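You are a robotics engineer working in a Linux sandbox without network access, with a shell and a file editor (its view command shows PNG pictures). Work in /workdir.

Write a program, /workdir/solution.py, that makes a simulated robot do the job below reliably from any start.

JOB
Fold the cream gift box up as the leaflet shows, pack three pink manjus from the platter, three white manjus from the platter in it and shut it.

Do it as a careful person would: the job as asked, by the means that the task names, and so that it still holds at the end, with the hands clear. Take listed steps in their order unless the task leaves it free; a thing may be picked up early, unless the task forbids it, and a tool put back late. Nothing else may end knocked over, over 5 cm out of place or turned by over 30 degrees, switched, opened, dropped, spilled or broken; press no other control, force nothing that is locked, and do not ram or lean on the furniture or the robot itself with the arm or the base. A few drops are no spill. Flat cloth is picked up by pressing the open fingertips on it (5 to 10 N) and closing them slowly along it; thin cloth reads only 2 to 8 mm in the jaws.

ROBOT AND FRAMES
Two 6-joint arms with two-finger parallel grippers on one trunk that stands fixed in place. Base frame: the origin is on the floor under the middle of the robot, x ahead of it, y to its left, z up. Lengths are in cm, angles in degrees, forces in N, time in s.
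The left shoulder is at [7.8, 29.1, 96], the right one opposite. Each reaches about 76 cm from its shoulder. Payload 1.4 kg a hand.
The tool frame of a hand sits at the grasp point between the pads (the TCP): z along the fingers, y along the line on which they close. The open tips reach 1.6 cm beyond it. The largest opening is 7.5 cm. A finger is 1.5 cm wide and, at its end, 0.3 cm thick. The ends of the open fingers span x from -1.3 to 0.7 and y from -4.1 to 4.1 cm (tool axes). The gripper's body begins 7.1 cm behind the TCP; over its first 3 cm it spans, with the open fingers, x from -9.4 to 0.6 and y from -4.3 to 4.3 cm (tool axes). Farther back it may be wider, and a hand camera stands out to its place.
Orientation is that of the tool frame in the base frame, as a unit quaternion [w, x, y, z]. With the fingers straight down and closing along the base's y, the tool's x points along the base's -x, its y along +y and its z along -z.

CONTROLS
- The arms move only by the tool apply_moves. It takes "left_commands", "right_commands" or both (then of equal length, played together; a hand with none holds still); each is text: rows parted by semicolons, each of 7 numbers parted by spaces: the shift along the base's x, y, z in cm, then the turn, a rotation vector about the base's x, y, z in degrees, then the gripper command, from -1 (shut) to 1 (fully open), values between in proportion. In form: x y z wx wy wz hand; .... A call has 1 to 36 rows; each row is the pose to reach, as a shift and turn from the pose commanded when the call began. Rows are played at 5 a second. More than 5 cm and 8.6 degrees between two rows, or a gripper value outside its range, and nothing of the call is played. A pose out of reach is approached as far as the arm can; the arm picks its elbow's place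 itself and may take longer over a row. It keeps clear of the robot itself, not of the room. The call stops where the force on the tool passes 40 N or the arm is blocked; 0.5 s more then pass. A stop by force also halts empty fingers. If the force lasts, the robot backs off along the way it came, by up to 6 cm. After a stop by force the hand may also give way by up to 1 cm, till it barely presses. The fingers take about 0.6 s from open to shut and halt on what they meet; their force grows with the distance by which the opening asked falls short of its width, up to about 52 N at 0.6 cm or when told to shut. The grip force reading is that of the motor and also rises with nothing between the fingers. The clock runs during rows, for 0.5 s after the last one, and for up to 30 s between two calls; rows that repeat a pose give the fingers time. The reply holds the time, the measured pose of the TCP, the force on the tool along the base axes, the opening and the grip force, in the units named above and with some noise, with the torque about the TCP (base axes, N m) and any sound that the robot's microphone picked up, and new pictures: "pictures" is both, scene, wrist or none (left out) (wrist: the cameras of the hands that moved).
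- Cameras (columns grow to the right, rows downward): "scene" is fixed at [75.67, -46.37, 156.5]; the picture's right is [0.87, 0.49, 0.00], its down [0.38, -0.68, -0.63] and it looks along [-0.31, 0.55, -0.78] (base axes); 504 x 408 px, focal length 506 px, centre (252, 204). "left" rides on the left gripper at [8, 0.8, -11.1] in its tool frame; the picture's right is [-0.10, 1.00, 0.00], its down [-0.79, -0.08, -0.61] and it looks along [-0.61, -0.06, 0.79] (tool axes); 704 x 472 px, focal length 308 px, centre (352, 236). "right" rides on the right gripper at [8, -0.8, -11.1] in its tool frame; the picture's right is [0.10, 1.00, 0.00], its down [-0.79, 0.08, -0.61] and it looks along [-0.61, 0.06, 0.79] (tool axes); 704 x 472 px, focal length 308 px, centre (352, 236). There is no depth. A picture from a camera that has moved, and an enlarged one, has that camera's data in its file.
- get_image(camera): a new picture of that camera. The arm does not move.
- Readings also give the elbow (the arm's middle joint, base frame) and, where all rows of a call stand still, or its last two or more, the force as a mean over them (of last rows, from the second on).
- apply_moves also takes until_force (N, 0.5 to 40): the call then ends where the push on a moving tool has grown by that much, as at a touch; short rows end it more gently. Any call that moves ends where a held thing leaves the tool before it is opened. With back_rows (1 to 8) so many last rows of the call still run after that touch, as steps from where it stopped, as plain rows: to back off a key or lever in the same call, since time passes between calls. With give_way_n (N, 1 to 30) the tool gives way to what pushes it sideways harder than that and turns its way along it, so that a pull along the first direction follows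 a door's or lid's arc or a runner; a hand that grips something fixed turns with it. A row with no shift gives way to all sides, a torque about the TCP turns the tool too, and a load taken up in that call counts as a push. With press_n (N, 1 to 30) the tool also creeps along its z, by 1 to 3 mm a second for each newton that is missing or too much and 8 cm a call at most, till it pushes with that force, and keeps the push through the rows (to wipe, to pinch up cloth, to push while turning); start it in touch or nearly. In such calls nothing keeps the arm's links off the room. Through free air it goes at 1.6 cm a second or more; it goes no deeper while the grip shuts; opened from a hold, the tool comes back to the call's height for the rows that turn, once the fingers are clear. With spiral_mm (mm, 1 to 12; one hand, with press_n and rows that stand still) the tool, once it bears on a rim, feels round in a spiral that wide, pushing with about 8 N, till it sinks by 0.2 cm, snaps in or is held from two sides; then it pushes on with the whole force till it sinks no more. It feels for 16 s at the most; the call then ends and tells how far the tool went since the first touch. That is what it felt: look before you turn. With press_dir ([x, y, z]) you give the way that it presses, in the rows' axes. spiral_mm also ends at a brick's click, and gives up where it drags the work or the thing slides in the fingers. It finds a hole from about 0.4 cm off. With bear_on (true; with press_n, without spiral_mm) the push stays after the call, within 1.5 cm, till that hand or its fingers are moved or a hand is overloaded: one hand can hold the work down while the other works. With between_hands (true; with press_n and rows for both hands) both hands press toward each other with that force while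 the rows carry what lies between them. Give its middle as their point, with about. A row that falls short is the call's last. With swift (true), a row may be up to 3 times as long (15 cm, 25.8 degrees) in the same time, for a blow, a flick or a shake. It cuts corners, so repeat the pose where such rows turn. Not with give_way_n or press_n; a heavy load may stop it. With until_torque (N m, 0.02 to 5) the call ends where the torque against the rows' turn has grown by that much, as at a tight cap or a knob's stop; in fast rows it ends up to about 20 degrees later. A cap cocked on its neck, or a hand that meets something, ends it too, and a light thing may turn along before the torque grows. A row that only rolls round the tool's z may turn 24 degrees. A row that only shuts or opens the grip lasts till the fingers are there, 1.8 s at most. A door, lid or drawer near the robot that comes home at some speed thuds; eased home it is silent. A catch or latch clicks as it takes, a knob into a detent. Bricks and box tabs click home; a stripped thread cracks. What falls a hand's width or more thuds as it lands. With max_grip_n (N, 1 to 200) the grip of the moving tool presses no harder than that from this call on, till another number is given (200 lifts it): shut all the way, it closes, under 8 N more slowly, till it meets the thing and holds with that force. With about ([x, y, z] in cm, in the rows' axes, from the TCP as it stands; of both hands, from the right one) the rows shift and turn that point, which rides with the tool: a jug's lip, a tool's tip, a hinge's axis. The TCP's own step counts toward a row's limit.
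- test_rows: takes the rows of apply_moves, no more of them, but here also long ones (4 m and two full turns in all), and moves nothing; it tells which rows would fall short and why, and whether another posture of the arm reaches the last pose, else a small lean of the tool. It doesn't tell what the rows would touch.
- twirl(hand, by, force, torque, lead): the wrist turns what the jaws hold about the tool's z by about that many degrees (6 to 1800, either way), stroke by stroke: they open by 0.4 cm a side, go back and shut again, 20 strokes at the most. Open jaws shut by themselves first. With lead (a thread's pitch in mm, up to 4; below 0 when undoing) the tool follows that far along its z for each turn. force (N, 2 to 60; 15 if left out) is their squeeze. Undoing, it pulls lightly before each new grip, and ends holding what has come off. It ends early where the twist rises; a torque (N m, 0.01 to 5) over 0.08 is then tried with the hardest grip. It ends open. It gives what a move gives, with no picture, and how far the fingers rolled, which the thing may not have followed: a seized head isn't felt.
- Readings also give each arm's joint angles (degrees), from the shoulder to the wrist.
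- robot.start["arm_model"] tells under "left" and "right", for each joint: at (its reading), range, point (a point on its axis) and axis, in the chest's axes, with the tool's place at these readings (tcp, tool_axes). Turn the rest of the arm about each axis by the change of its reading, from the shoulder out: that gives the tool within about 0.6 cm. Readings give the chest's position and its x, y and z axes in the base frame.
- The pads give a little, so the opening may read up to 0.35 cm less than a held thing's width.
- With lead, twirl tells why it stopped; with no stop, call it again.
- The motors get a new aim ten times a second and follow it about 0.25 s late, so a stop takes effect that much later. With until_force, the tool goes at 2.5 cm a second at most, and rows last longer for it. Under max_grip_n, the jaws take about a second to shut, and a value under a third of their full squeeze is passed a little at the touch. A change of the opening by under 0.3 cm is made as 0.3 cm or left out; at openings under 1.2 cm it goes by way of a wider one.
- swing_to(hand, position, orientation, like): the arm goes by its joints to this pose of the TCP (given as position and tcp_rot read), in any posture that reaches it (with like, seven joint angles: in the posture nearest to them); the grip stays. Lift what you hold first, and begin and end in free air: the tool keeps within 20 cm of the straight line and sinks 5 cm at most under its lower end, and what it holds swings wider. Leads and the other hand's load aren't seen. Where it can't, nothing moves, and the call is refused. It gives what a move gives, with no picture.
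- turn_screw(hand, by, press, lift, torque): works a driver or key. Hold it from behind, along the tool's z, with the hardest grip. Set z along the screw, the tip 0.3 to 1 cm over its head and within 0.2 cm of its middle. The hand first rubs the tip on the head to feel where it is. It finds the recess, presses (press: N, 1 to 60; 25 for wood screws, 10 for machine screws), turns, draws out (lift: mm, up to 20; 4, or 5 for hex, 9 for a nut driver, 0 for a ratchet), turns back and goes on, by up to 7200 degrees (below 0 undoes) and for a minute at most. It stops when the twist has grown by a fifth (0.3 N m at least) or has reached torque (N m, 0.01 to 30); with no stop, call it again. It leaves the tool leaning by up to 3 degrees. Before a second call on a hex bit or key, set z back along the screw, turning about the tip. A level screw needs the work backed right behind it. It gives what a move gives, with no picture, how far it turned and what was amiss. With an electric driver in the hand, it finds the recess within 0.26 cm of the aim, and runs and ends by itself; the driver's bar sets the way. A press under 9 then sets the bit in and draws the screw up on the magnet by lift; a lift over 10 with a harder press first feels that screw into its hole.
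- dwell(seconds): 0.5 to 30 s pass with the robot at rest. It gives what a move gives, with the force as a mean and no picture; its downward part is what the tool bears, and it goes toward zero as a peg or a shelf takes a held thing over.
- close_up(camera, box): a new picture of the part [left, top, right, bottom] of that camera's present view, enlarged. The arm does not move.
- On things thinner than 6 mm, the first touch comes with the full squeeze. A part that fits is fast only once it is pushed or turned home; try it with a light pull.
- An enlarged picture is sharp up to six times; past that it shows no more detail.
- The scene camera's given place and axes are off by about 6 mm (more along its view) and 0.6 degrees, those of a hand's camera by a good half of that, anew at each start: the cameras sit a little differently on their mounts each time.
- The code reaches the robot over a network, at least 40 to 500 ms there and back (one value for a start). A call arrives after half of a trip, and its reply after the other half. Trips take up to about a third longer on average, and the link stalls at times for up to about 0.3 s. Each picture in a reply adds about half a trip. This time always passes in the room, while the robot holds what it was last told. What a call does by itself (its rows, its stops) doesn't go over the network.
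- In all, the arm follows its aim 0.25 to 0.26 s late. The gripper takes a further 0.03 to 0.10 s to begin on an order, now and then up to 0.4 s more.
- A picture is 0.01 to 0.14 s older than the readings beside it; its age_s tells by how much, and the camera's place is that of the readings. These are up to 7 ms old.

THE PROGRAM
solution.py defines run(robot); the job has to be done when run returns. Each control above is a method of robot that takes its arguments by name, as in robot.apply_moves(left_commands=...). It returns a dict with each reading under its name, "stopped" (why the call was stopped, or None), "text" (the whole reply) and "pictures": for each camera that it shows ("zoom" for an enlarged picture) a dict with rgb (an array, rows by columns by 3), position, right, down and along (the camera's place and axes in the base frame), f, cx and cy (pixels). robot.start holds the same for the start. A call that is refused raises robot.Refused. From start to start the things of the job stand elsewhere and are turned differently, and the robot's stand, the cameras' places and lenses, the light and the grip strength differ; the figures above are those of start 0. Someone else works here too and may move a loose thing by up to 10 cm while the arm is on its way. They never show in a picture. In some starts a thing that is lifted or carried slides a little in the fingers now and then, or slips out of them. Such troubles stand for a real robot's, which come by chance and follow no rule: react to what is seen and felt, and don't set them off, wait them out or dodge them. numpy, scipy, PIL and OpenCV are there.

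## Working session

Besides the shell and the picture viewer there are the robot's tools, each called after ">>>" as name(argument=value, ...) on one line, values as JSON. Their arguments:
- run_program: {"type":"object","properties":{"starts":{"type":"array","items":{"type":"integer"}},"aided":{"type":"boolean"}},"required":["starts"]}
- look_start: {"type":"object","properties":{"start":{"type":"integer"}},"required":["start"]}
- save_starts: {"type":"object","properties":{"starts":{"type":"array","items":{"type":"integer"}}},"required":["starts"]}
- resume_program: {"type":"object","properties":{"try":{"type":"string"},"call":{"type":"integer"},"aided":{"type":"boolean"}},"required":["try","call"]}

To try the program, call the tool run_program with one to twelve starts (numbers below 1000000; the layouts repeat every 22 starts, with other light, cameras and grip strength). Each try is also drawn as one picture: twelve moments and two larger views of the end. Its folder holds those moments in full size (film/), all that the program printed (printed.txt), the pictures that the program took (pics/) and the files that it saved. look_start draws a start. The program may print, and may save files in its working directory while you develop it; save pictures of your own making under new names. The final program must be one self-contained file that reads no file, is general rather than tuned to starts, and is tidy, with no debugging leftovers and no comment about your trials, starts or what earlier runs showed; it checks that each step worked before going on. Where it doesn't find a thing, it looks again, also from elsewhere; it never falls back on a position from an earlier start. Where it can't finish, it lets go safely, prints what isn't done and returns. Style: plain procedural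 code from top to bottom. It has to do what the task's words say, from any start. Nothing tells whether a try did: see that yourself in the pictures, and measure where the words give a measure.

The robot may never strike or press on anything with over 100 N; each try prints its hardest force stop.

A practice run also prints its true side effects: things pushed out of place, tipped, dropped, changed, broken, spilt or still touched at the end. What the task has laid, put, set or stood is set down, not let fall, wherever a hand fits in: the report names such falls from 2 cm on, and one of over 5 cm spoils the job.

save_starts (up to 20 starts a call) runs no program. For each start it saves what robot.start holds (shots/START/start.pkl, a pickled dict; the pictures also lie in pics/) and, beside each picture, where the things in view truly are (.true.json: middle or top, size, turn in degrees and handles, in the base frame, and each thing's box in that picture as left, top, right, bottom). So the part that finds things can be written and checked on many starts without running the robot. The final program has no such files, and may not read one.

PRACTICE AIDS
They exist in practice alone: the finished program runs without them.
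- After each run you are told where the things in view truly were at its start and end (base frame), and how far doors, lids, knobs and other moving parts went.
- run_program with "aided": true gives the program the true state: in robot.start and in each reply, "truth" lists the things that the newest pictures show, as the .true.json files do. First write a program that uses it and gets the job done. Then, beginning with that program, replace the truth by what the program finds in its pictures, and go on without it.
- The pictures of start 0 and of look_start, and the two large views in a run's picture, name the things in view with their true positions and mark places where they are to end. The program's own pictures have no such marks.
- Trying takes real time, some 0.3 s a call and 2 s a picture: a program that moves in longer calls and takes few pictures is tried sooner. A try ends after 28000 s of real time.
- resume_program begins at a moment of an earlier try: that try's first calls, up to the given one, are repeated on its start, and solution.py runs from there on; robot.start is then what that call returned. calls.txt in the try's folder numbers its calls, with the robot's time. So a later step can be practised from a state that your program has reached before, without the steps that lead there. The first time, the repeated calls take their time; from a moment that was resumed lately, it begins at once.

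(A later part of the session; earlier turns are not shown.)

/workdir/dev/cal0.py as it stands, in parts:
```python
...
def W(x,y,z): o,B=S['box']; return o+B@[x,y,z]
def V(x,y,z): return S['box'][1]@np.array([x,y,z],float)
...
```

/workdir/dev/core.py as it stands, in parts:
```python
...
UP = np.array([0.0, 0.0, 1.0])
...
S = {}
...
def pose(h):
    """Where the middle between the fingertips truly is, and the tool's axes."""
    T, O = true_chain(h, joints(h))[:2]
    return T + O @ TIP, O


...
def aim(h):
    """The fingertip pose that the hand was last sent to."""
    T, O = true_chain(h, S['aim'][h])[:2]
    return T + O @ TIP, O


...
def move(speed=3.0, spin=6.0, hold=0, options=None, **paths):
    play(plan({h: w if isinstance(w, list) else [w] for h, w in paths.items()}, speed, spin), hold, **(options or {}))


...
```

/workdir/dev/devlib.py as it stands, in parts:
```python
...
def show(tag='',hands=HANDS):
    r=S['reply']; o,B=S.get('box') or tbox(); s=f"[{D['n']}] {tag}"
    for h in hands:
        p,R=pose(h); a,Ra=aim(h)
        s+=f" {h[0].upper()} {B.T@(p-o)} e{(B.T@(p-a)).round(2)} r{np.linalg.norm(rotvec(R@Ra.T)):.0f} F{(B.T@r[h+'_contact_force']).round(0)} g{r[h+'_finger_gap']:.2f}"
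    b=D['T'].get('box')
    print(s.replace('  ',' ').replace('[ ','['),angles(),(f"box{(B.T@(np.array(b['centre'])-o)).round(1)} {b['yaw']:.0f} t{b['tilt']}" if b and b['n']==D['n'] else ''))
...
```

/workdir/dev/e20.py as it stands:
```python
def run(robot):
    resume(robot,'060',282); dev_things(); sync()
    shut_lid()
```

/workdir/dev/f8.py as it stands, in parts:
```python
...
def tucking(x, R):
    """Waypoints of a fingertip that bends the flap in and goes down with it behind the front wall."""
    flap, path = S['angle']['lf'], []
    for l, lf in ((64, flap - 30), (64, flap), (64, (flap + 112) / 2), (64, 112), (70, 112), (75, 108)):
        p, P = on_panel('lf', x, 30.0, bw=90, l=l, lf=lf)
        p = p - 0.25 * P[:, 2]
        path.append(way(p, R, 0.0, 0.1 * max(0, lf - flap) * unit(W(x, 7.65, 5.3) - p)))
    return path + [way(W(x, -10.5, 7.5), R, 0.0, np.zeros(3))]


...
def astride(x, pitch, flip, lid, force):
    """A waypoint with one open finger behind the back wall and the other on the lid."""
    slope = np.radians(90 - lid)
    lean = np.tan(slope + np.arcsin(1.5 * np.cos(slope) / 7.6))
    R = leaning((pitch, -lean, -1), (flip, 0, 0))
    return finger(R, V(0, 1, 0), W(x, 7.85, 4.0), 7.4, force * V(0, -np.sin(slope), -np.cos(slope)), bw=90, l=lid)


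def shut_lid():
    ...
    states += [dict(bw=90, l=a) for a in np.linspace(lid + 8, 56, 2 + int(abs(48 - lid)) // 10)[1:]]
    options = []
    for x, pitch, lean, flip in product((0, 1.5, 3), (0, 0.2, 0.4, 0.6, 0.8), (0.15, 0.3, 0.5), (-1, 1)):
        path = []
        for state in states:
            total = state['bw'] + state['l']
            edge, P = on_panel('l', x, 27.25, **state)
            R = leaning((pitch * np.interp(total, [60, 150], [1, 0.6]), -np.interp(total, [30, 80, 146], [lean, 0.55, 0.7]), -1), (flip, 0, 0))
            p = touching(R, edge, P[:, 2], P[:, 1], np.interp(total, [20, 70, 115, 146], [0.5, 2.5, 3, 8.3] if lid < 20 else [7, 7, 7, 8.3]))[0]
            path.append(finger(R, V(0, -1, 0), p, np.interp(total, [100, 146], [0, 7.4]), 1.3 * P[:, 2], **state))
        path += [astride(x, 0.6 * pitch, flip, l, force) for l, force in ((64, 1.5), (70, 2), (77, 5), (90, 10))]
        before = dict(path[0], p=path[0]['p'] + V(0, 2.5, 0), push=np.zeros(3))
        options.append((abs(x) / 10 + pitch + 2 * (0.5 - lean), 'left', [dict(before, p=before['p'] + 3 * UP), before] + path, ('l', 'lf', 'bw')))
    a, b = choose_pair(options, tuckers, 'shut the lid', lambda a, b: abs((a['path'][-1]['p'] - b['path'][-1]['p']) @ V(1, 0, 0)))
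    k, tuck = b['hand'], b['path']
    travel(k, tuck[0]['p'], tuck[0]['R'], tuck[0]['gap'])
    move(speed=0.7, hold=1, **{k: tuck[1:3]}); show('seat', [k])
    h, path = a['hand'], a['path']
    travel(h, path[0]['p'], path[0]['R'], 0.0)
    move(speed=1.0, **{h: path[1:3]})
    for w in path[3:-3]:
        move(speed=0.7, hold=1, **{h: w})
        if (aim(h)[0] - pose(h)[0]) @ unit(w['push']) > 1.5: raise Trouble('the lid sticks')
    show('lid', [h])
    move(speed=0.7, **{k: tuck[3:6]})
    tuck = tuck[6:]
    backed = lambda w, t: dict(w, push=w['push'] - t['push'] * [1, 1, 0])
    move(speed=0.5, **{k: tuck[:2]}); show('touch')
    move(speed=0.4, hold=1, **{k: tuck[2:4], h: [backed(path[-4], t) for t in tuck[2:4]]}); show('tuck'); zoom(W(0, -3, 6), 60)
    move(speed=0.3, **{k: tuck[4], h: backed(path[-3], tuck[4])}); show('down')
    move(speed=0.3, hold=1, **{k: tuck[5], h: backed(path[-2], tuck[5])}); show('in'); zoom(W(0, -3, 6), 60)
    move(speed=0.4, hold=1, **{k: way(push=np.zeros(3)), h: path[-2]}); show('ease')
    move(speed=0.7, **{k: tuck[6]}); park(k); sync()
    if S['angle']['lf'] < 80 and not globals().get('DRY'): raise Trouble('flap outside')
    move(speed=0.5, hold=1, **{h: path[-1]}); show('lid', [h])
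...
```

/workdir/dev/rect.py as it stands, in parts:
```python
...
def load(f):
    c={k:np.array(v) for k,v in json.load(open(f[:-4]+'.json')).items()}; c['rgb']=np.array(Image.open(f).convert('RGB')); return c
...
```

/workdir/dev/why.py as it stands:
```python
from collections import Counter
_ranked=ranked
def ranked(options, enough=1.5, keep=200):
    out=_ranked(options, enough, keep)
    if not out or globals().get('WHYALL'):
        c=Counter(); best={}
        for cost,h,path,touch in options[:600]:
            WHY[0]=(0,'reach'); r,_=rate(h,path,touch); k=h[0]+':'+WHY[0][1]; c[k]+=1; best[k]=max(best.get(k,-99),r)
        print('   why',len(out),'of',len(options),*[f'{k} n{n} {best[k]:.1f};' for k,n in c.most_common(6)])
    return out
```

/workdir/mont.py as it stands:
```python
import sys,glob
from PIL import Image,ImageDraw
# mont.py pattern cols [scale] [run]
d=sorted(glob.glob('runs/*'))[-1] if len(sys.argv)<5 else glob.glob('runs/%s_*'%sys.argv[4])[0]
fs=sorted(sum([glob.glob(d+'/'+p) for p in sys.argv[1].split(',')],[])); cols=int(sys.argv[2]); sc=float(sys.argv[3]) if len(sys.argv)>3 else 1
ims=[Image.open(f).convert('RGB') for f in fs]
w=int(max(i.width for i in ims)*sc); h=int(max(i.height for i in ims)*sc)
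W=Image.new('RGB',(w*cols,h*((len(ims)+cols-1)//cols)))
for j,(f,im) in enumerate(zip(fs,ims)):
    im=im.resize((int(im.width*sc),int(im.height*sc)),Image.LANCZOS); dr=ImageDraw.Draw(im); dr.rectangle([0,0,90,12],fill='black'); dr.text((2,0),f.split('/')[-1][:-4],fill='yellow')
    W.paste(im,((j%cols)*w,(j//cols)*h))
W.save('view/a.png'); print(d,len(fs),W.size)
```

>>> resume_program(try="060_start0", call=282, aided=true)

```text
start 0: the program crashed; ended at 1011 s after 29 calls; force stops 0; side effects: bun box lid is still touched; picture: runs/066_start0/film.png
truly, at the start (base frame, cm): cream gift box middle [40.8, 15.8, 72.1], turned -46.0 degrees; pink manju middle [63.1, 0.9, 74.2], turned -45.0 degrees; cream gift box inside top [40.9, 16.0, 72.3], turned -46.0 degrees; pink manju middle [57.6, -4.6, 74.2], turned -45.0 degrees; pink manju middle [52.1, -10.1, 74.2], turned -45.0 degrees; white manju middle [57.8, -15.8, 74.2], turned -45.0 degrees; white manju middle [63.3, -10.2, 74.2], turned -45.0 degrees; white manju middle [68.8, -4.7, 74.2], turned -45.0 degrees; cream gift box left front ear middle [24.6, 17.9, 72.1], turned to -0.0 degrees (shut 90.0, open 0.0); cream gift box front wall middle [33.4, 8.8, 72.1], turned to -0.0 degrees (shut 90.0, open 0.0); cream gift box wall top middle [31.3, 6.8, 72.1], turned to -0.0 degrees (shut 90.0, open 0.0); cream gift box left side middle [32.0, 25.0, 72.1], turned to 0.0 degrees (shut 90.0, open 0.0); cream gift box inner wall middle [29.3, 4.8, 72.1], turned to -0.0 degrees (shut 90.0, open 0.0); cream gift box right front ear middle [42.2, -0.4, 72.1], turned to -0.0 degrees (shut 90.0, open 0.0); cream gift box left back ear middle [39.3, 32.1, 72.1], turned to 0.0 degrees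 (shut 90.0, open 0.0); cream gift box back wall middle [48.2, 22.9, 72.1], turned to -0.0 degrees (shut 90.0, open 0.0)
truly, at the end (base frame, cm): cream gift box middle [35.9, 8.0, 72.1], turned -43.0 degrees; pink manju middle [63.1, 0.9, 74.2], turned -45.0 degrees; pink manju middle [57.6, -4.6, 74.2], turned -45.0 degrees; pink manju middle [52.1, -10.1, 74.2], turned -45.0 degrees; white manju middle [57.8, -15.8, 74.2], turned -45.0 degrees; white manju middle [63.3, -10.2, 74.2], turned -45.0 degrees; white manju middle [68.8, -4.7, 74.2], turned -45.0 degrees; cream gift box lid middle [36.7, 8.8, 80.5], turned to 62.5 degrees (shut 90.0, open 0.0); cream gift box back wall middle [41.1, 13.5, 74.7], turned to 90.7 degrees (shut 90.0, open 0.0); cream gift box right back ear middle [46.0, 8.0, 74.7], turned to 96.8 degrees (shut 90.0, open 0.0); cream gift box right lid wing middle [42.9, 1.3, 78.9], turned to 90.7 degrees (shut 90.0, open 0.0); cream gift box right side middle [43.2, 1.0, 74.7], turned to 89.9 degrees (shut 90.0, open 0.0); cream gift box lid flap middle [31.3, 3.1, 82.2], turned to 71.7 degrees (shut 90.0, open 0.0); cream gift box wall top middle [30.8, 2.6, 77.3], turned to 78.8 degrees (shut 90.0, open 0.0); cream gift box left lid wing middle [28.9, 14.6, 78.9], turned to 93.5 degrees (shut 90.0, open 0.0); cream gift box inner wall middle [31.1, 2.9, 74.9], turned to 100.2 degrees (shut 90.0, open 0.0)
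truly, parts that move: cream gift box left front ear turns from 90 (shut) to 0 (open) degrees: -0 at the start, -0 to -0 on the way, -0 at the end; cream gift box front wall turns from 90 (shut) to 0 (open) degrees: -0 at the start, -0 to 90.5 on the way, 89.6 at the end; cream gift box wall top turns from 90 (shut) to 0 (open) degrees: -0 at the start, -0 to 78.8 on the way, 78.8 at the end; cream gift box left side turns from 90 (shut) to 0 (open) degrees: 0 at the start, 0 to 89.9 on the way, 89.9 at the end; cream gift box inner wall turns from 90 (shut) to 0 (open) degrees: -0 at the start, -0 to 100.2 on the way, 100.2 at the end; cream gift box right front ear turns from 90 (shut) to 0 (open) degrees: -0 at the start, -0 to 89.6 on the way, 89.6 at the end; cream gift box left back ear turns from 90 (shut) to 0 (open) degrees: 0 at the start, 0 to 96.2 on the way, 96.2 at the end; cream gift box back wall turns from 90 (shut) to 0 (open) degrees: -0 at the start, -0 to 90.7 on the way, 90.7 at the end
   sync [36.6  8.7] -45.0 ls90 lfe90 rfe90 lbe96 bw25 llw94 lf71 iw100 rs90 fw90 wt79 rbe98 rlw91
 > shut the lid l c1.4 leaflet1.4 p[ 3. 28. 10.] z[ 0.4 -0.1 -0.9] x[-0.9 -0.1 -0.4] r c1.2 robot0.9 p[ 3. -10.  7.] z[-0.2 0.7 -0.7] x[-1. -0.1 0.1] apart 0.5
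[285] seat R [3.12 -7.58 4.3 ] e[0.12 -0.27 -0.33] r1 F[0. -5. 13.] g1.89 fw=90 rbe=97 box[-0.1  0.4  0.1] -44 t0
[300] lid L [3.17 4.73 7.81] e[0.17 -0.14 1.63] r2 F[-2. 2. 9.] g7.41 bw=91 l=53 box[-0.1  0.4  0.1] -44 t0
[302] touch L [3.19 4.71 7.83] e[0.19 -0.16 1.64] r2 F[-1. 1. 9.] g7.39 R [2.97 -7.66 9.48] e[-0.03 -0.21 -0.2 ] r1 F[1. -1. 1.] g0.00 fw=90 box[-0.1  0.4  0.1] -44 t0
[303] tuck L [3.22 3.61 8.05] e[0.22 -1.26 1.87] r5 F[-2. 3. 8.] g7.41 R [3.51 -5.21 8.6 ] e[0.51 0.46 -0.09] r2 F[1. -3. 1.] g0.00 l=50 lf=88 box[ 0.1 -0.8  0.1] -44 t0
[305] down L [3.27 3.26 7.86] e[0.27 -1.41 1.97] r5 F[3. 5. 7.] g7.41 R [3.51 -5.58 7.22] e[0.51 0.37 -0.05] r2 F[0. -1. 0.] g0.00 l=54 lf=93 box[-0.  -1.   0.1] -43 t0
[306] in L [3.23 3.  7.34] e[0.23 -1.47 1.83] r5 F[2. 5. 10.] g7.41 R [3.52 -6.23 5.55] e[0.52 0.05 -0.53] r2 F[0. -1. -0.] g0.00 l=61 lf=91 box[-0.  -1.   0.1] -43 t0
[308] ease L [3.13 3.15 7.17] e[0.13 -1.32 1.66] r4 F[-0. 0. 10.] g7.39 R [3.37 -6.87 5.19] e[0.37 -0.59 -0.89] r2 F[-0. -1. 0.] g0.00 l=62 lf=81 box[-0.  -1.   0.1] -43 t0
   sync [35.9  8. ] -43.0 ls90 lfe90 rfe90 lbe96 bw91 llw94 l62 lf72 iw100 rs90 fw90 wt79 rbe97 rlw91
Traceback (most recent call last):
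  File "solution.py", line 1261, in run
    shut_lid()
    ~~~~~~~~^^
  File "solution.py", line 1242, in shut_lid
    if S['angle']['lf'] < 80 and not globals().get('DRY'): raise Trouble('flap outside')
                                                           ^^^^^^^^^^^^^^^^^^^^^^^^^^^^^
<run_path>.Trouble: flap outside
```

```bash
cd /workdir; python3 - <<'E'
s=open('dev/f8.py').read()
s=s.replace("[0.5, 2.5, 3, 8.3] if lid < 20 else [7, 7, 7, 8.3]","[0.5, 2.5, 3, 9.8] if lid < 20 else [7, 7, 7, 9.8]")
s=s.replace("""        path += [astride(x, 0.6 * pitch, flip, l, force) for l, force in ((64, 1.5), (70, 2), (77, 5), (90, 10))]
""","""        first = astride(x, 0.6 * pitch, flip, 64, 1.5)
        path += [dict(first, p=first['p'] + V(0, 1.6, -0.6), push=-1.5 * UP), first]
        path += [astride(x, 0.6 * pitch, flip, l, force) for l, force in ((70, 2), (77, 5), (90, 10))]
""")
s=s.replace("""    for w in path[3:-3]:
        move(speed=0.7, hold=1, **{h: w})
""","""    for i, w in enumerate(path[3:-3]):
        move(speed=0.7, hold=1, **{h: w})
        if i > len(path) - 10: show('swing', [h])
""")
s=s.replace("""    tuck = tuck[6:]
""","""    S['box'] = W(0, (pose(h)[0] - aim(h)[0]) @ V(0, 1, 0), 0), S['box'][1]
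    tuck = tucking((tuck[2]['p'] - W(0, 0, 0)) @ V(1, 0, 0), tuck[2]['R'])
""").replace("0.1 * max(0, lf - flap)","0.07 * max(0, lf - flap)").replace("push=w['push'] - t['push'] * [1, 1, 0])","push=w['push'] - 0.6 * t['push'] * [1, 1, 0])")
open('dev/f8.py','w').write(s)
E
./mk.sh f5.py f6.py f7.py f8.py why.py e20.py; cd dev; OMP_NUM_THREADS=1 python3 dry.py 0
```

```text
   sync [36.6  8.7] -45.0 ls90 lfe90 rfe90 lbe96 bw25 llw94 lf71 iw100 rs90 fw90 wt79 rbe98 rlw91
 > shut the lid l c1.2 leaflet1.3 p[ 2. 28. 10.] z[ 0.4 -0.1 -0.9] x[-0.9 -0.1 -0.4] r c1.1 robot1.1 p[ 2. -10.  7.] z[-0.2 0.6 -0.7] x[-1. -0.1 0.2] apart 0.9
dry ok 313
```

>>> resume_program(try="060_start0", call=282, aided=true)

```text
start 0: the program ran to its end; ended at 1061 s after 38 calls; force stops 0; side effects: none; picture: runs/067_start0/film.png
truly, at the start (base frame, cm): cream gift box middle [40.8, 15.8, 72.1], turned -46.0 degrees; pink manju middle [63.1, 0.9, 74.2], turned -45.0 degrees; cream gift box inside top [40.9, 16.0, 72.3], turned -46.0 degrees; pink manju middle [57.6, -4.6, 74.2], turned -45.0 degrees; pink manju middle [52.1, -10.1, 74.2], turned -45.0 degrees; white manju middle [57.8, -15.8, 74.2], turned -45.0 degrees; white manju middle [63.3, -10.2, 74.2], turned -45.0 degrees; white manju middle [68.8, -4.7, 74.2], turned -45.0 degrees; cream gift box left front ear middle [24.6, 17.9, 72.1], turned to -0.0 degrees (shut 90.0, open 0.0); cream gift box front wall middle [33.4, 8.8, 72.1], turned to -0.0 degrees (shut 90.0, open 0.0); cream gift box wall top middle [31.3, 6.8, 72.1], turned to -0.0 degrees (shut 90.0, open 0.0); cream gift box left side middle [32.0, 25.0, 72.1], turned to 0.0 degrees (shut 90.0, open 0.0); cream gift box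 inner wall middle [29.3, 4.8, 72.1], turned to -0.0 degrees (shut 90.0, open 0.0); cream gift box right front ear middle [42.2, -0.4, 72.1], turned to -0.0 degrees (shut 90.0, open 0.0); cream gift box left back ear middle [39.3, 32.1, 72.1], turned to 0.0 degrees (shut 90.0, open 0.0); cream gift box back wall middle [48.2, 22.9, 72.1], turned to -0.0 degrees (shut 90.0, open 0.0)
truly, at the end (base frame, cm): pink manju middle [63.1, 0.9, 74.2], turned -45.0 degrees; pink manju middle [57.6, -4.6, 74.2], turned -45.0 degrees; pink manju middle [52.1, -10.1, 74.2], turned -45.0 degrees; white manju middle [57.8, -15.8, 74.2], turned -45.0 degrees; white manju middle [63.3, -10.2, 74.2], turned -45.0 degrees; white manju middle [68.8, -4.7, 74.2], turned -45.0 degrees; cream gift box lid middle [35.9, 9.2, 77.1], turned to 92.9 degrees (shut 90.0, open 0.0); cream gift box back wall middle [40.8, 14.4, 74.7], turned to 88.2 degrees (shut 90.0, open 0.0); cream gift box right lid wing middle [42.8, 2.4, 75.2], turned to 90.7 degrees (shut 90.0, open 0.0); cream gift box right side middle [42.9, 1.8, 74.7], turned to 89.9 degrees (shut 90.0, open 0.0); cream gift box wall top middle [30.4, 3.4, 77.3], turned to 78.8 degrees (shut 90.0, open 0.0); cream gift box lid flap middle [31.0, 4.0, 74.8], turned to 87.0 degrees (shut 90.0, open 0.0); cream gift box left lid wing middle [28.8, 15.6, 75.2], turned to 93.5 degrees (shut 90.0, open 0.0); cream gift box inner wall middle [30.7, 3.7, 74.9], turned to 100.2 degrees (shut 90.0, open 0.0); cream gift box front wall middle [30.2, 3.2, 74.7], turned to 89.6 degrees (shut 90.0, open 0.0); cream gift box left side middle [28.1, 15.8, 74.7], turned to 89.9 degrees (shut 90.0, open 0.0)
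truly, parts that move: cream gift box left front ear turns from 90 (shut) to 0 (open) degrees: -0 at the start, -0 to -0 on the way, -0 at the end; cream gift box front wall turns from 90 (shut) to 0 (open) degrees: -0 at the start, -0 to 90.5 on the way, 89.6 at the end; cream gift box wall top turns from 90 (shut) to 0 (open) degrees: -0 at the start, -0 to 78.8 on the way, 78.8 at the end; cream gift box left side turns from 90 (shut) to 0 (open) degrees: 0 at the start, 0 to 89.9 on the way, 89.9 at the end; cream gift box inner wall turns from 90 (shut) to 0 (open) degrees: -0 at the start, -0 to 100.2 on the way, 100.2 at the end; cream gift box right front ear turns from 90 (shut) to 0 (open) degrees: -0 at the start, -0 to 89.6 on the way, 89.6 at the end; cream gift box left back ear turns from 90 (shut) to 0 (open) degrees: 0 at the start, 0 to 96.1 on the way, 96.1 at the end; cream gift box back wall turns from 90 (shut) to 0 (open) degrees: -0 at the start, -0 to 90.7 on the way, 88.2 at the end
   sync [36.6  8.7] -45.0 ls90 lfe90 rfe90 lbe96 bw25 llw94 lf71 iw100 rs90 fw90 wt79 rbe98 rlw91
 > shut the lid l c1.2 leaflet1.3 p[ 2. 28. 10.] z[ 0.4 -0.1 -0.9] x[-0.9 -0.1 -0.4] r c1.1 robot1.1 p[ 2. -10.  7.] z[-0.2 0.6 -0.7] x[-1. -0.1 0.2] apart 0.9
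[285] seat R [1.67 -7.61 4.52] e[0.17 -0.22 -0.2 ] r1 F[0. -4. 13.] g1.87 fw=90 rbe=97 box[-0.1  0.4  0.1] -44 t0
[299] swing L [1.41 5.8 6.84] e[-0.09 -0.98 0.72] r3 F[-2. -2. 3.] g7.37 bw=91 l=54 box[-0.1  0.4  0.1] -44 t0
[300] swing L [1.45 5.79 6. ] e[-0.05 -0.68 0.41] r2 F[-4. -3. 3.] g7.39 l=60 box[-0.1  0.4  0.1] -44 t0
[301] swing L [1.63 5.33 6.18] e[0.14 0.46 -0.01] r2 F[1. 4. 1.] g7.37 l=63 box[-0.1  0.4  0.1] -44 t0
[301] lid L [1.63 5.33 6.18] e[0.14 0.46 -0.01] r2 F[1. 4. 1.] g7.37  box[-0.1  0.4  0.1] -44 t0
[303] touch L [1.73 4.84 6.27] e[0.24 -0.09 0.08] r1 F[2. 3. 0.] g7.37 R [1.34 -7.53 9.46] e[-0.16 -0.08 -0.21] r0 F[1. -2. 2.] g0.00 fw=90 lf=74 box[-0.  -0.2  0.1] -44 t0
[304] tuck L [1.69 4.66 6.32] e[0.2 -0.26 0.13] r1 F[2. 2. 0.] g7.37 R [1.4 -5.65 8.44] e[-0.1  0.02 -0.24] r0 F[0. -3. 2.] g0.00 lf=113 box[-0.1 -0.2  0.1] -44 t0
[306] down L [1.61 4.52 6.04] e[0.11 -0.21 0.15] r2 F[3. 4. 1.] g7.37 R [1.36 -5.92 7.23] e[-0.14 0.04 -0.05] r0 F[1. -2. 2.] g0.00 l=68 box[-0.1 -0.2  0.1] -44 t0
[307] in L [1.49 4.17 5.27] e[-0.01 -0.36 -0.24] r2 F[2. 4. 4.] g7.37 R [1.52 -6.56 5.55] e[0.02 -0.28 -0.53] r1 F[-0. -2. -0.] g0.00 l=77 lf=105 box[-0.1 -0.2  0.1] -44 t0
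[309] ease L [1.44 4.35 5.1 ] e[-0.06 -0.19 -0.41] r1 F[2. 1. 1.] g7.37 R [1.6 -6.78 5.44] e[0.1 -0.5 -0.64] r1 F[0. 0. 1.] g0.00 bw=89 l=81 lf=97 box[-0.1 -0.2  0.1] -44 t0
   sync [36.2  8.6] -44.0 ls90 lfe90 rfe90 lbe96 bw89 llw94 l82 lf95 iw100 rs90 fw90 wt79 rbe97 rlw91
[313] lid L [0.89 4.41 4.2 ] e[-0.9 -0.14 -0.53] r2 F[2. 1. 8.] g7.37 l=93 lf=87 box[-0.8 -0.3  0.1] -43 t0
[314] press L [0.8 4.25 4.04] e[-0.99 -0.3 -0.69] r3 F[4. 3. 15.] g7.37 bw=90 l=92 lf=88 rbe=98 box[-0.8 -0.3  0.1] -43 t0
   sync [35.4  8.9] -43.0 ls90 lfe90 rfe90 lbe96 bw90 llw94 l92 lf88 iw100 rs90 fw90 wt79 rbe98 rlw91
[317] off L [2.84 5.31 8.9 ] e[0.18 -0.03 0.17] r1 F[-1. -1. -1.] g7.37 bw=88 lf=87 rbe=95 box[ 0.1 -0.   0.2] -43 t0
   sync [35.5  8.8] -43.0 ls90 lfe90 rfe90 lbe96 bw88 llw94 l93 lf87 iw100 rs90 fw90 wt79 rbe95 rlw91
```

```bash
cd /workdir
cp dev/f8.py dev/f8_ok.py; cat dev/edge.py dev/vis0.py; sed -n 1,30p dev/f6.py | grep -A14 'def leading\|def opened'; python3 mont.py 'pics/*zoom.png' 3 0.8 067; ls -la --time-style=full-iso runs/067_start0/ | head -8
```

```text
import numpy as np,cv2
from scipy.spatial.transform import Rotation as Rot
from scipy.ndimage import map_coordinates
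from model import *
def outline(step=0.5):
    polys=[np.array(v[3],float) for v in PANELS.values()]; P=[];N=[]
    def inside(p): return any(cv2.pointPolygonTest(q.astype(np.float32),(float(p[0]),float(p[1])),False)>=0 for q in polys)
    for k,q in enumerate(polys+[np.array(s) for s in SLOTS]):
        slot=k>=len(polys)
        area=np.sum(q[:,0]*np.roll(q[:,1],-1)-q[:,1]*np.roll(q[:,0],-1))
        for a,b in zip(q,np.roll(q,-1,0)):
            L=np.linalg.norm(b-a); t=(b-a)/L; n=np.array([t[1],-t[0]])*np.sign(area)*(-1 if slot else 1)
            m=int(L/step)
            for f in (np.arange(m)+0.5)/max(m,1):
                p=a+(b-a)*f
                if slot or not inside(p+0.1*n): P.append([*p,0]);N.append([*n,0])
    return np.array(P),np.array(N)
OP,ON=outline()
def camR(c): return np.c_[c['right'],c['down'],c['along']]
def project(c,Rc,tc,P):
    d=(P-tc)@Rc; z=np.maximum(d[:,2],1); return np.c_[c['cx']+c['f']*d[:,0]/z,c['cy']+c['f']*d[:,1]/z],d[:,2]
def fit(c,Rc,tc,P=OP,N=ON,ranges=(30,20,12,8,5,3,3),prior=None):
    """Rc,tc: camera pose in the box frame"""
    B=cv2.GaussianBlur(c['rgb'][...,2].astype(np.float32),(0,0),0.8); H,W=B.shape
    dark=cv2.dilate(cv2.morphologyEx((c['rgb'].max(2)<95).astype(np.uint8),cv2.MORPH_OPEN,np.ones((9,9))),np.ones((7,7)))
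    for r in ranges:
        u,z=project(c,Rc,tc,P); t=project(c,Rc,tc,P+0.1*np.cross([0,0,1],N))[0]-u
        n=np.c_[t[:,1],-t[:,0]]; n/=np.linalg.norm(n,axis=1)[:,None]+1e-9; n*=np.sign(((project(c,Rc,tc,P+0.1*N)[0]-u)*n).sum(1))[:,None]
        ok=(z>5)&(u[:,0]>2)&(u[:,0]<W-2)&(u[:,1]>2)&(u[:,1]<H-2)
        s=np.arange(-r-2,r+2.01,0.5); X=u[:,None]+s[None,:,None]*n[:,None]-0.5
        I=map_coordinates(B,[X[...,1],X[...,0]],order=1,mode='nearest'); D=map_coordinates(dark,[X[...,1],X[...,0]],order=0,mode='nearest')
        G=(I[:,:-4]-I[:,4:])*(D[:,2:-2]==0); s2=s[2:-2]
        k=np.argmax(np.minimum(G,25)*np.exp(-0.5*(s2/r)**2)+0.1*G,1).clip(1,len(s2)-2); i=np.arange(len(k))
        for _ in range(3): k=(k+(G[i,k+1]>G[i,k]).astype(int)-(G[i,k-1]>G[i,k])).clip(1,len(s2)-2)
        g=G[i,k]; den=G[i,k-1]+G[i,k+1]-2*g; off=s2[k]+0.5*np.clip(0.5*(G[i,k-1]-G[i,k+1])/np.where(den<0,den,-1),-1,1)
        ok&=g>6; tgt=u+off[:,None]*n
        for it in range(4):
            def res(x): return ((project(c,Rot.from_rotvec(x[:3]).as_matrix()@Rc,tc+x[3:],P[ok])[0]-tgt[ok])*n[ok]).sum(1)
            e=res(np.zeros(6)); Jm=np.stack([(res(np.eye(6)[j]*1e-4)-e)/1e-4 for j in range(6)],1)
            w=1/(1+(e/max(0.6,r/4))**2)
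            x=-np.linalg.solve(Jm.T@(w[:,None]*Jm)+np.diag([1,1,1,.01,.01,.01])*r*r*30,Jm.T@(w*e))
            Rc=Rot.from_rotvec(x[:3]).as_matrix()@Rc; tc=tc+x[3:]
    return Rc,tc,e,ok

# ---------------------------------------------------------------- seeing (first version)
def project(pic, R, t, P):
    d = (P - t) @ R
    z = np.maximum(d[..., 2:], 1)
    return pic['f'] * d[..., :2] / z + [pic['cx'], pic['cy']]

def given(pic):
    return Rotation.from_matrix(np.c_[pic['right'], pic['down'], pic['along']]).as_matrix(), np.array(pic['position'], float)

def fingertip_pixel(red, guess):
    x0, y0 = int(guess[0]) - 25, int(guess[1]) - 25
    g = cv2.GaussianBlur(red.astype(np.float32), (0, 0), 0.7)[y0:y0 + 60, x0:x0 + 50]
    lo, hi = np.percentile(g[45:], 15), np.median(g[:8])
    dark = np.clip((hi - g) / (hi - lo), 0, 1)
    _, labels = cv2.connectedComponents(cv2.morphologyEx((dark > 0.5).astype(np.uint8), cv2.MORPH_OPEN, np.ones((3, 3))))
    ys, xs = np.nonzero(labels == np.bincount(labels[-1][labels[-1] > 0]).argmax())
    top = ys.min()
    column = xs[ys <= top + 2].mean()
    profile = map_coordinates(dark, [np.arange(top - 3, top + 3), np.full(6, column)], order=1)
    return np.array([x0 + column + 0.5, y0 + top + 3 - np.clip(profile / profile[-1], 0, 1).sum()])

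FINGERTIPS = np.array([[0.58, -3.96, 1.58], [0.58, 3.96, 1.58]])

def calibrate(h, views):
    """views: (joint angles, picture, camera axes, camera place)"""
    pic = views[0][1]
    R, t = S['mount'][h]
    red = np.max([v[1]['rgb'][..., 0] for v in views], 0)
    seen = np.array([fingertip_pixel(red, u) for u in project(pic, R, t, FINGERTIPS)])
    def residuals(x):
        c = CAL_MEAN + x * CAL_SPREAD
        out = [x, (project(pic, turn(c[21:24]) @ R, t + c[24:27], FINGERTIPS) - seen).ravel() / 0.5]
        for q, _, Rc, tc in views:
            Rm, tm = camera_pose(h, q, c)
            lever = 22 * Rc[:, 2]
            out += [rotvec(Rm @ Rc.T) / 0.15, (tm + Rm @ Rc.T @ lever - tc - lever) / 0.05]
        return np.concatenate(out)
    fit = least_squares(residuals, (S['cal'][h] - CAL_MEAN) / CAL_SPREAD, loss='soft_l1', f_scale=2.5, max_nfev=15)
    S['cal'][h] = CAL_MEAN + fit.x * CAL_SPREAD
    return fit.fun, seen - project(pic, R, t, FINGERTIPS)
def leading(name, x, y, toward, flip, states):
    """Waypoints of a hand that holds a panel at a point, its fingers pointing along the card."""
    toward = unit([*toward, 0])
    G = frame(toward, flip * cross(UP, toward))
    places = [on_panel(name, x, y, **state) for state in states]
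    return [way(p, P @ G, 0.0, np.zeros(3), **state) for state, (p, P) in zip(states, places)]


def opened(w, back=0.0, gap=4.0):
    return dict(w, p=w['p'] - back * w['R'][:, 2], gap=gap, push=np.zeros(3))


def crease_back():
    states = [dict(base=a, bw=a) for a in (0, 10, 20, 30, 42)]
    options = []
    for h, sx, y, lean, flip in product(HANDS, (-1, 1), (-3, 0, 3), (-0.2, 0, 0.2, 0.4, 0.6), (-1, 1)):
        name = 'ls' if sx < 0 else 'rs'
        path = leading(name, sx * 12.2, y, (-sx, lean), flip, states)
        for w in path[1:]:
            w['push'] = -3 * UP
        options.append((abs(y) / 6 + abs(lean - 0.3), h, [opened(path[0], 5), opened(path[0])] + path, (name,)))
    a = choose(options, 'crease the back')
    h, path = a['hand'], a['path']
runs/067_start0 3 (1209, 326)
total 24644
drwxr-xr-x  4 agent agent    4096 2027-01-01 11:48:33.249879682 +0000 .
drwxr-xr-x 68 agent agent    4096 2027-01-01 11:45:39.205872341 +0000 ..
-rw-r--r--  1 agent agent    7342 1970-01-01 00:00:00.000000000 +0000 calls.txt
drwxr-xr-x  2 agent agent    4096 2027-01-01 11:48:33.237879681 +0000 film
-rw-r--r--  1 agent agent 1170431 1970-01-01 00:00:00.000000000 +0000 film.png
drwxr-xr-x  2 agent agent    4096 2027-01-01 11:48:11.773463780 +0000 pics
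-rw-r--r--  1 agent agent    2291 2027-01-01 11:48:11.086968399 +0000 printed.txt
```

View /workdir/view/a.png

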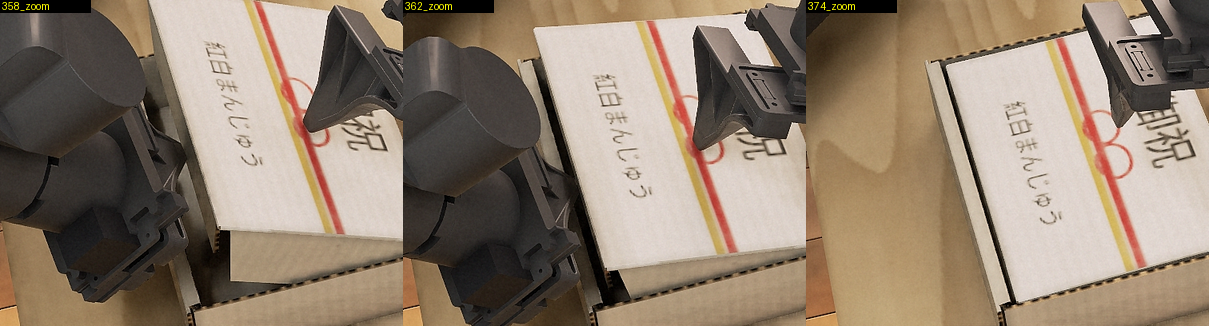

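```bash
cd /workdir; grep -h ' > \|sync' runs/039_start0/printed.txt | cut -c1-170 | tail -9; python3 - <<'E'
import json,numpy as np
np.set_printoptions(precision=1,suppress=True,linewidth=200)
for k in range(22):
    t=json.load(open(f'shots/{k}/pics/000_scene.true.json'))['things']; c=json.load(open(f'shots/{k}/pics/000_scene.json'))
    b=[x for x in t if x['name']=='cream gift box'][0]; m=np.array([x['centre'] for x in t if 'manju' in x['name']]).mean(0)
    uv=lambda p:np.array([p[0]-p[1],p[0]+p[1]])/2**.5
    a=np.radians(b['yaw']+45); far=uv(b['centre'])[1]+31.35*np.cos(a)+8*abs(np.sin(a))
    print(k,uv(b['centre']),b['yaw'],uv(m),'far-pl %.1f'%(far-uv(m)[1]),np.array(c['position']),round(c['f']) if 'f' in c else '',end=' | ' if k%2==0 else '\n')
E
```

```text
   sync [40.8 13.1] -46.0 {'ls': 83, 'lfe': 96, 'rfe': 91, 'lbe': 97, 'rs': 73, 'rbe': 98}
 > bend the rs l c1.0 rbe6.0 p[10. 0. 7.] z[-0.1 -0. -1. ] x[-0. -1. 0.] r c0.7 lfe1.5 p[-3. -5. 0.] z[-0.1 0.6 -0.8] x[-0.6 -0.7 -0.4] apart 1.2
   sync [40.8 13.1] -46.0 {'ls': 83, 'lfe': 96, 'rfe': 91, 'lbe': 97, 'rs': 84, 'rbe': 98}
 > lift the front r c1.0 rs1.4 p[ 8. -15.  3.] z[-0.1 0. -1. ] x[-0. -1. 0.] l c0.5 lbe1.1 p[-4. -5. 0.] z[ 0.1 -0.3 -1. ] x[-0.5 -0.8 0.2] apart 1.0
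   sync [40.8 12.9] -49.0 {'ls': 83, 'lfe': 96, 'rfe': 91, 'lbe': 97, 'iw': 1, 'rs': 84, 'fw': 11, 'wt': 1, 'rbe': 98}
 > raise the front r c0.0 robot1.4 p[ 0. -16.  5.] z[ 0.  0.2 -1. ] x[-1. -0. -0.] l c1.2 lbe1.4 p[-0. 1. 0.] z[ 0.2 -0.5 -0.9] x[-0.4 -0.9 0.4] apart 2.8
   sync [40.8 12.8] -49.0 {'ls': 83, 'lfe': 96, 'rfe': 91, 'lbe': 97, 'iw': 1, 'rs': 84, 'fw': 46, 'wt': 1, 'rbe': 98}
 > roll the front r c0.2 base1.2 p[ 2. -16.  8.] z[ 0.  0.2 -1. ] x[-1. -0. -0.] l c0.2 iw1.6 p[-6. 1. 0.] z[ 0.2 0.1 -1. ] x[-0.8 -0.5 -0.3] apart 1.4
   sync [42.8 14.5] -47.0 {'ls': 82, 'lfe': 96, 'rfe': 91, 'lbe': 97, 'iw': 1, 'rs': 84, 'fw': 53, 'wt': 19, 'rbe': 98}
0 [17.7 40. ] -46.0 [48.  37.5] far-pl 34.0 [ 75.7 -46.4 156.5] 506 | 1 [14.4 39.1] -50.0 [43.  37.5] far-pl 33.5 [ 78.8 -47.8 162.3] 536
2 [22.  39.2] -40.0 [53.  37.5] far-pl 33.7 [ 51.7 -71.7 139.4] 560 | 3 [18.4 43.8] -45.0 [48.  42.5] far-pl 32.7 [ 82.3 -58.1 152.4] 560
4 [ 9.3 39.5] -49.0 [43.  37.5] far-pl 33.8 [ 61.4 -57.8 144.9] 537 | 5 [20.7 38.4] -42.0 [53.  37.5] far-pl 32.6 [ 78.9 -97.4 155. ] 560
6 [ 6.3 39.2] -54.0 [38.  37.5] far-pl 34.0 [ 49.4 -70.3 147.4] 560 | 7 [10.  37.8] -45.0 [38.  37.5] far-pl 31.6 [ 92.8 -82.6 170.8] 560
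8 [22.9 39.5] -50.0 [53.  37.5] far-pl 33.9 [ 86.6 -97.1 154.2] 560 | 9 [14.6 38.2] -44.0 [43.  37.5] far-pl 32.2 [ 73.6 -52.3 161.4] 560
10 [16.5 39.2] -50.0 [48.  37.5] far-pl 33.7 [ 84.4 -69.9 137.3] 394 | 11 [13.4 39.7] -45.0 [43.  37.5] far-pl 33.5 [  82.8 -101.6  155. ] 560
12 [14.4 39.6] -44.0 [43.  37.5] far-pl 33.6 [ 64.1 -60.6 142.6] 560 | 13 [15.7 38.3] -45.0 [43.  37.5] far-pl 32.2 [ 58.7 -62.6 138.7] 539
14 [20.  37.7] -45.0 [48.  37.5] far-pl 31.5 [ 65.9 -62.7 146.3] 560 | 15 [17.3 39.2] -39.0 [48.  37.5] far-pl 33.8 [ 87.1 -49.1 148.7] 485
16 [21.1 40.1] -60.0 [53.  37.5] far-pl 34.9 [ 95.7 -65.  139.2] 360 | 17 [20.5 38.5] -48.0 [48.  37.5] far-pl 32.7 [ 46.7 -81.7 136.6] 560
18 [11.  51.1] -43.0 [43.  47.5] far-pl 35.2 [ 74.1 -52.7 135.7] 507 | 19 [21.4 38.5] -45.0 [48.  37.5] far-pl 32.4 [ 66.8 -69.6 135.3] 560
20 [ 5.2 45. ] -33.0 [38.  42.5] far-pl 34.9 [ 97.6 -83.3 160.1] 560 | 21 [ 7.8 45. ] -56.0 [38.  42.5] far-pl 34.8 [ 60.4 -69.8 196.1] 560
```

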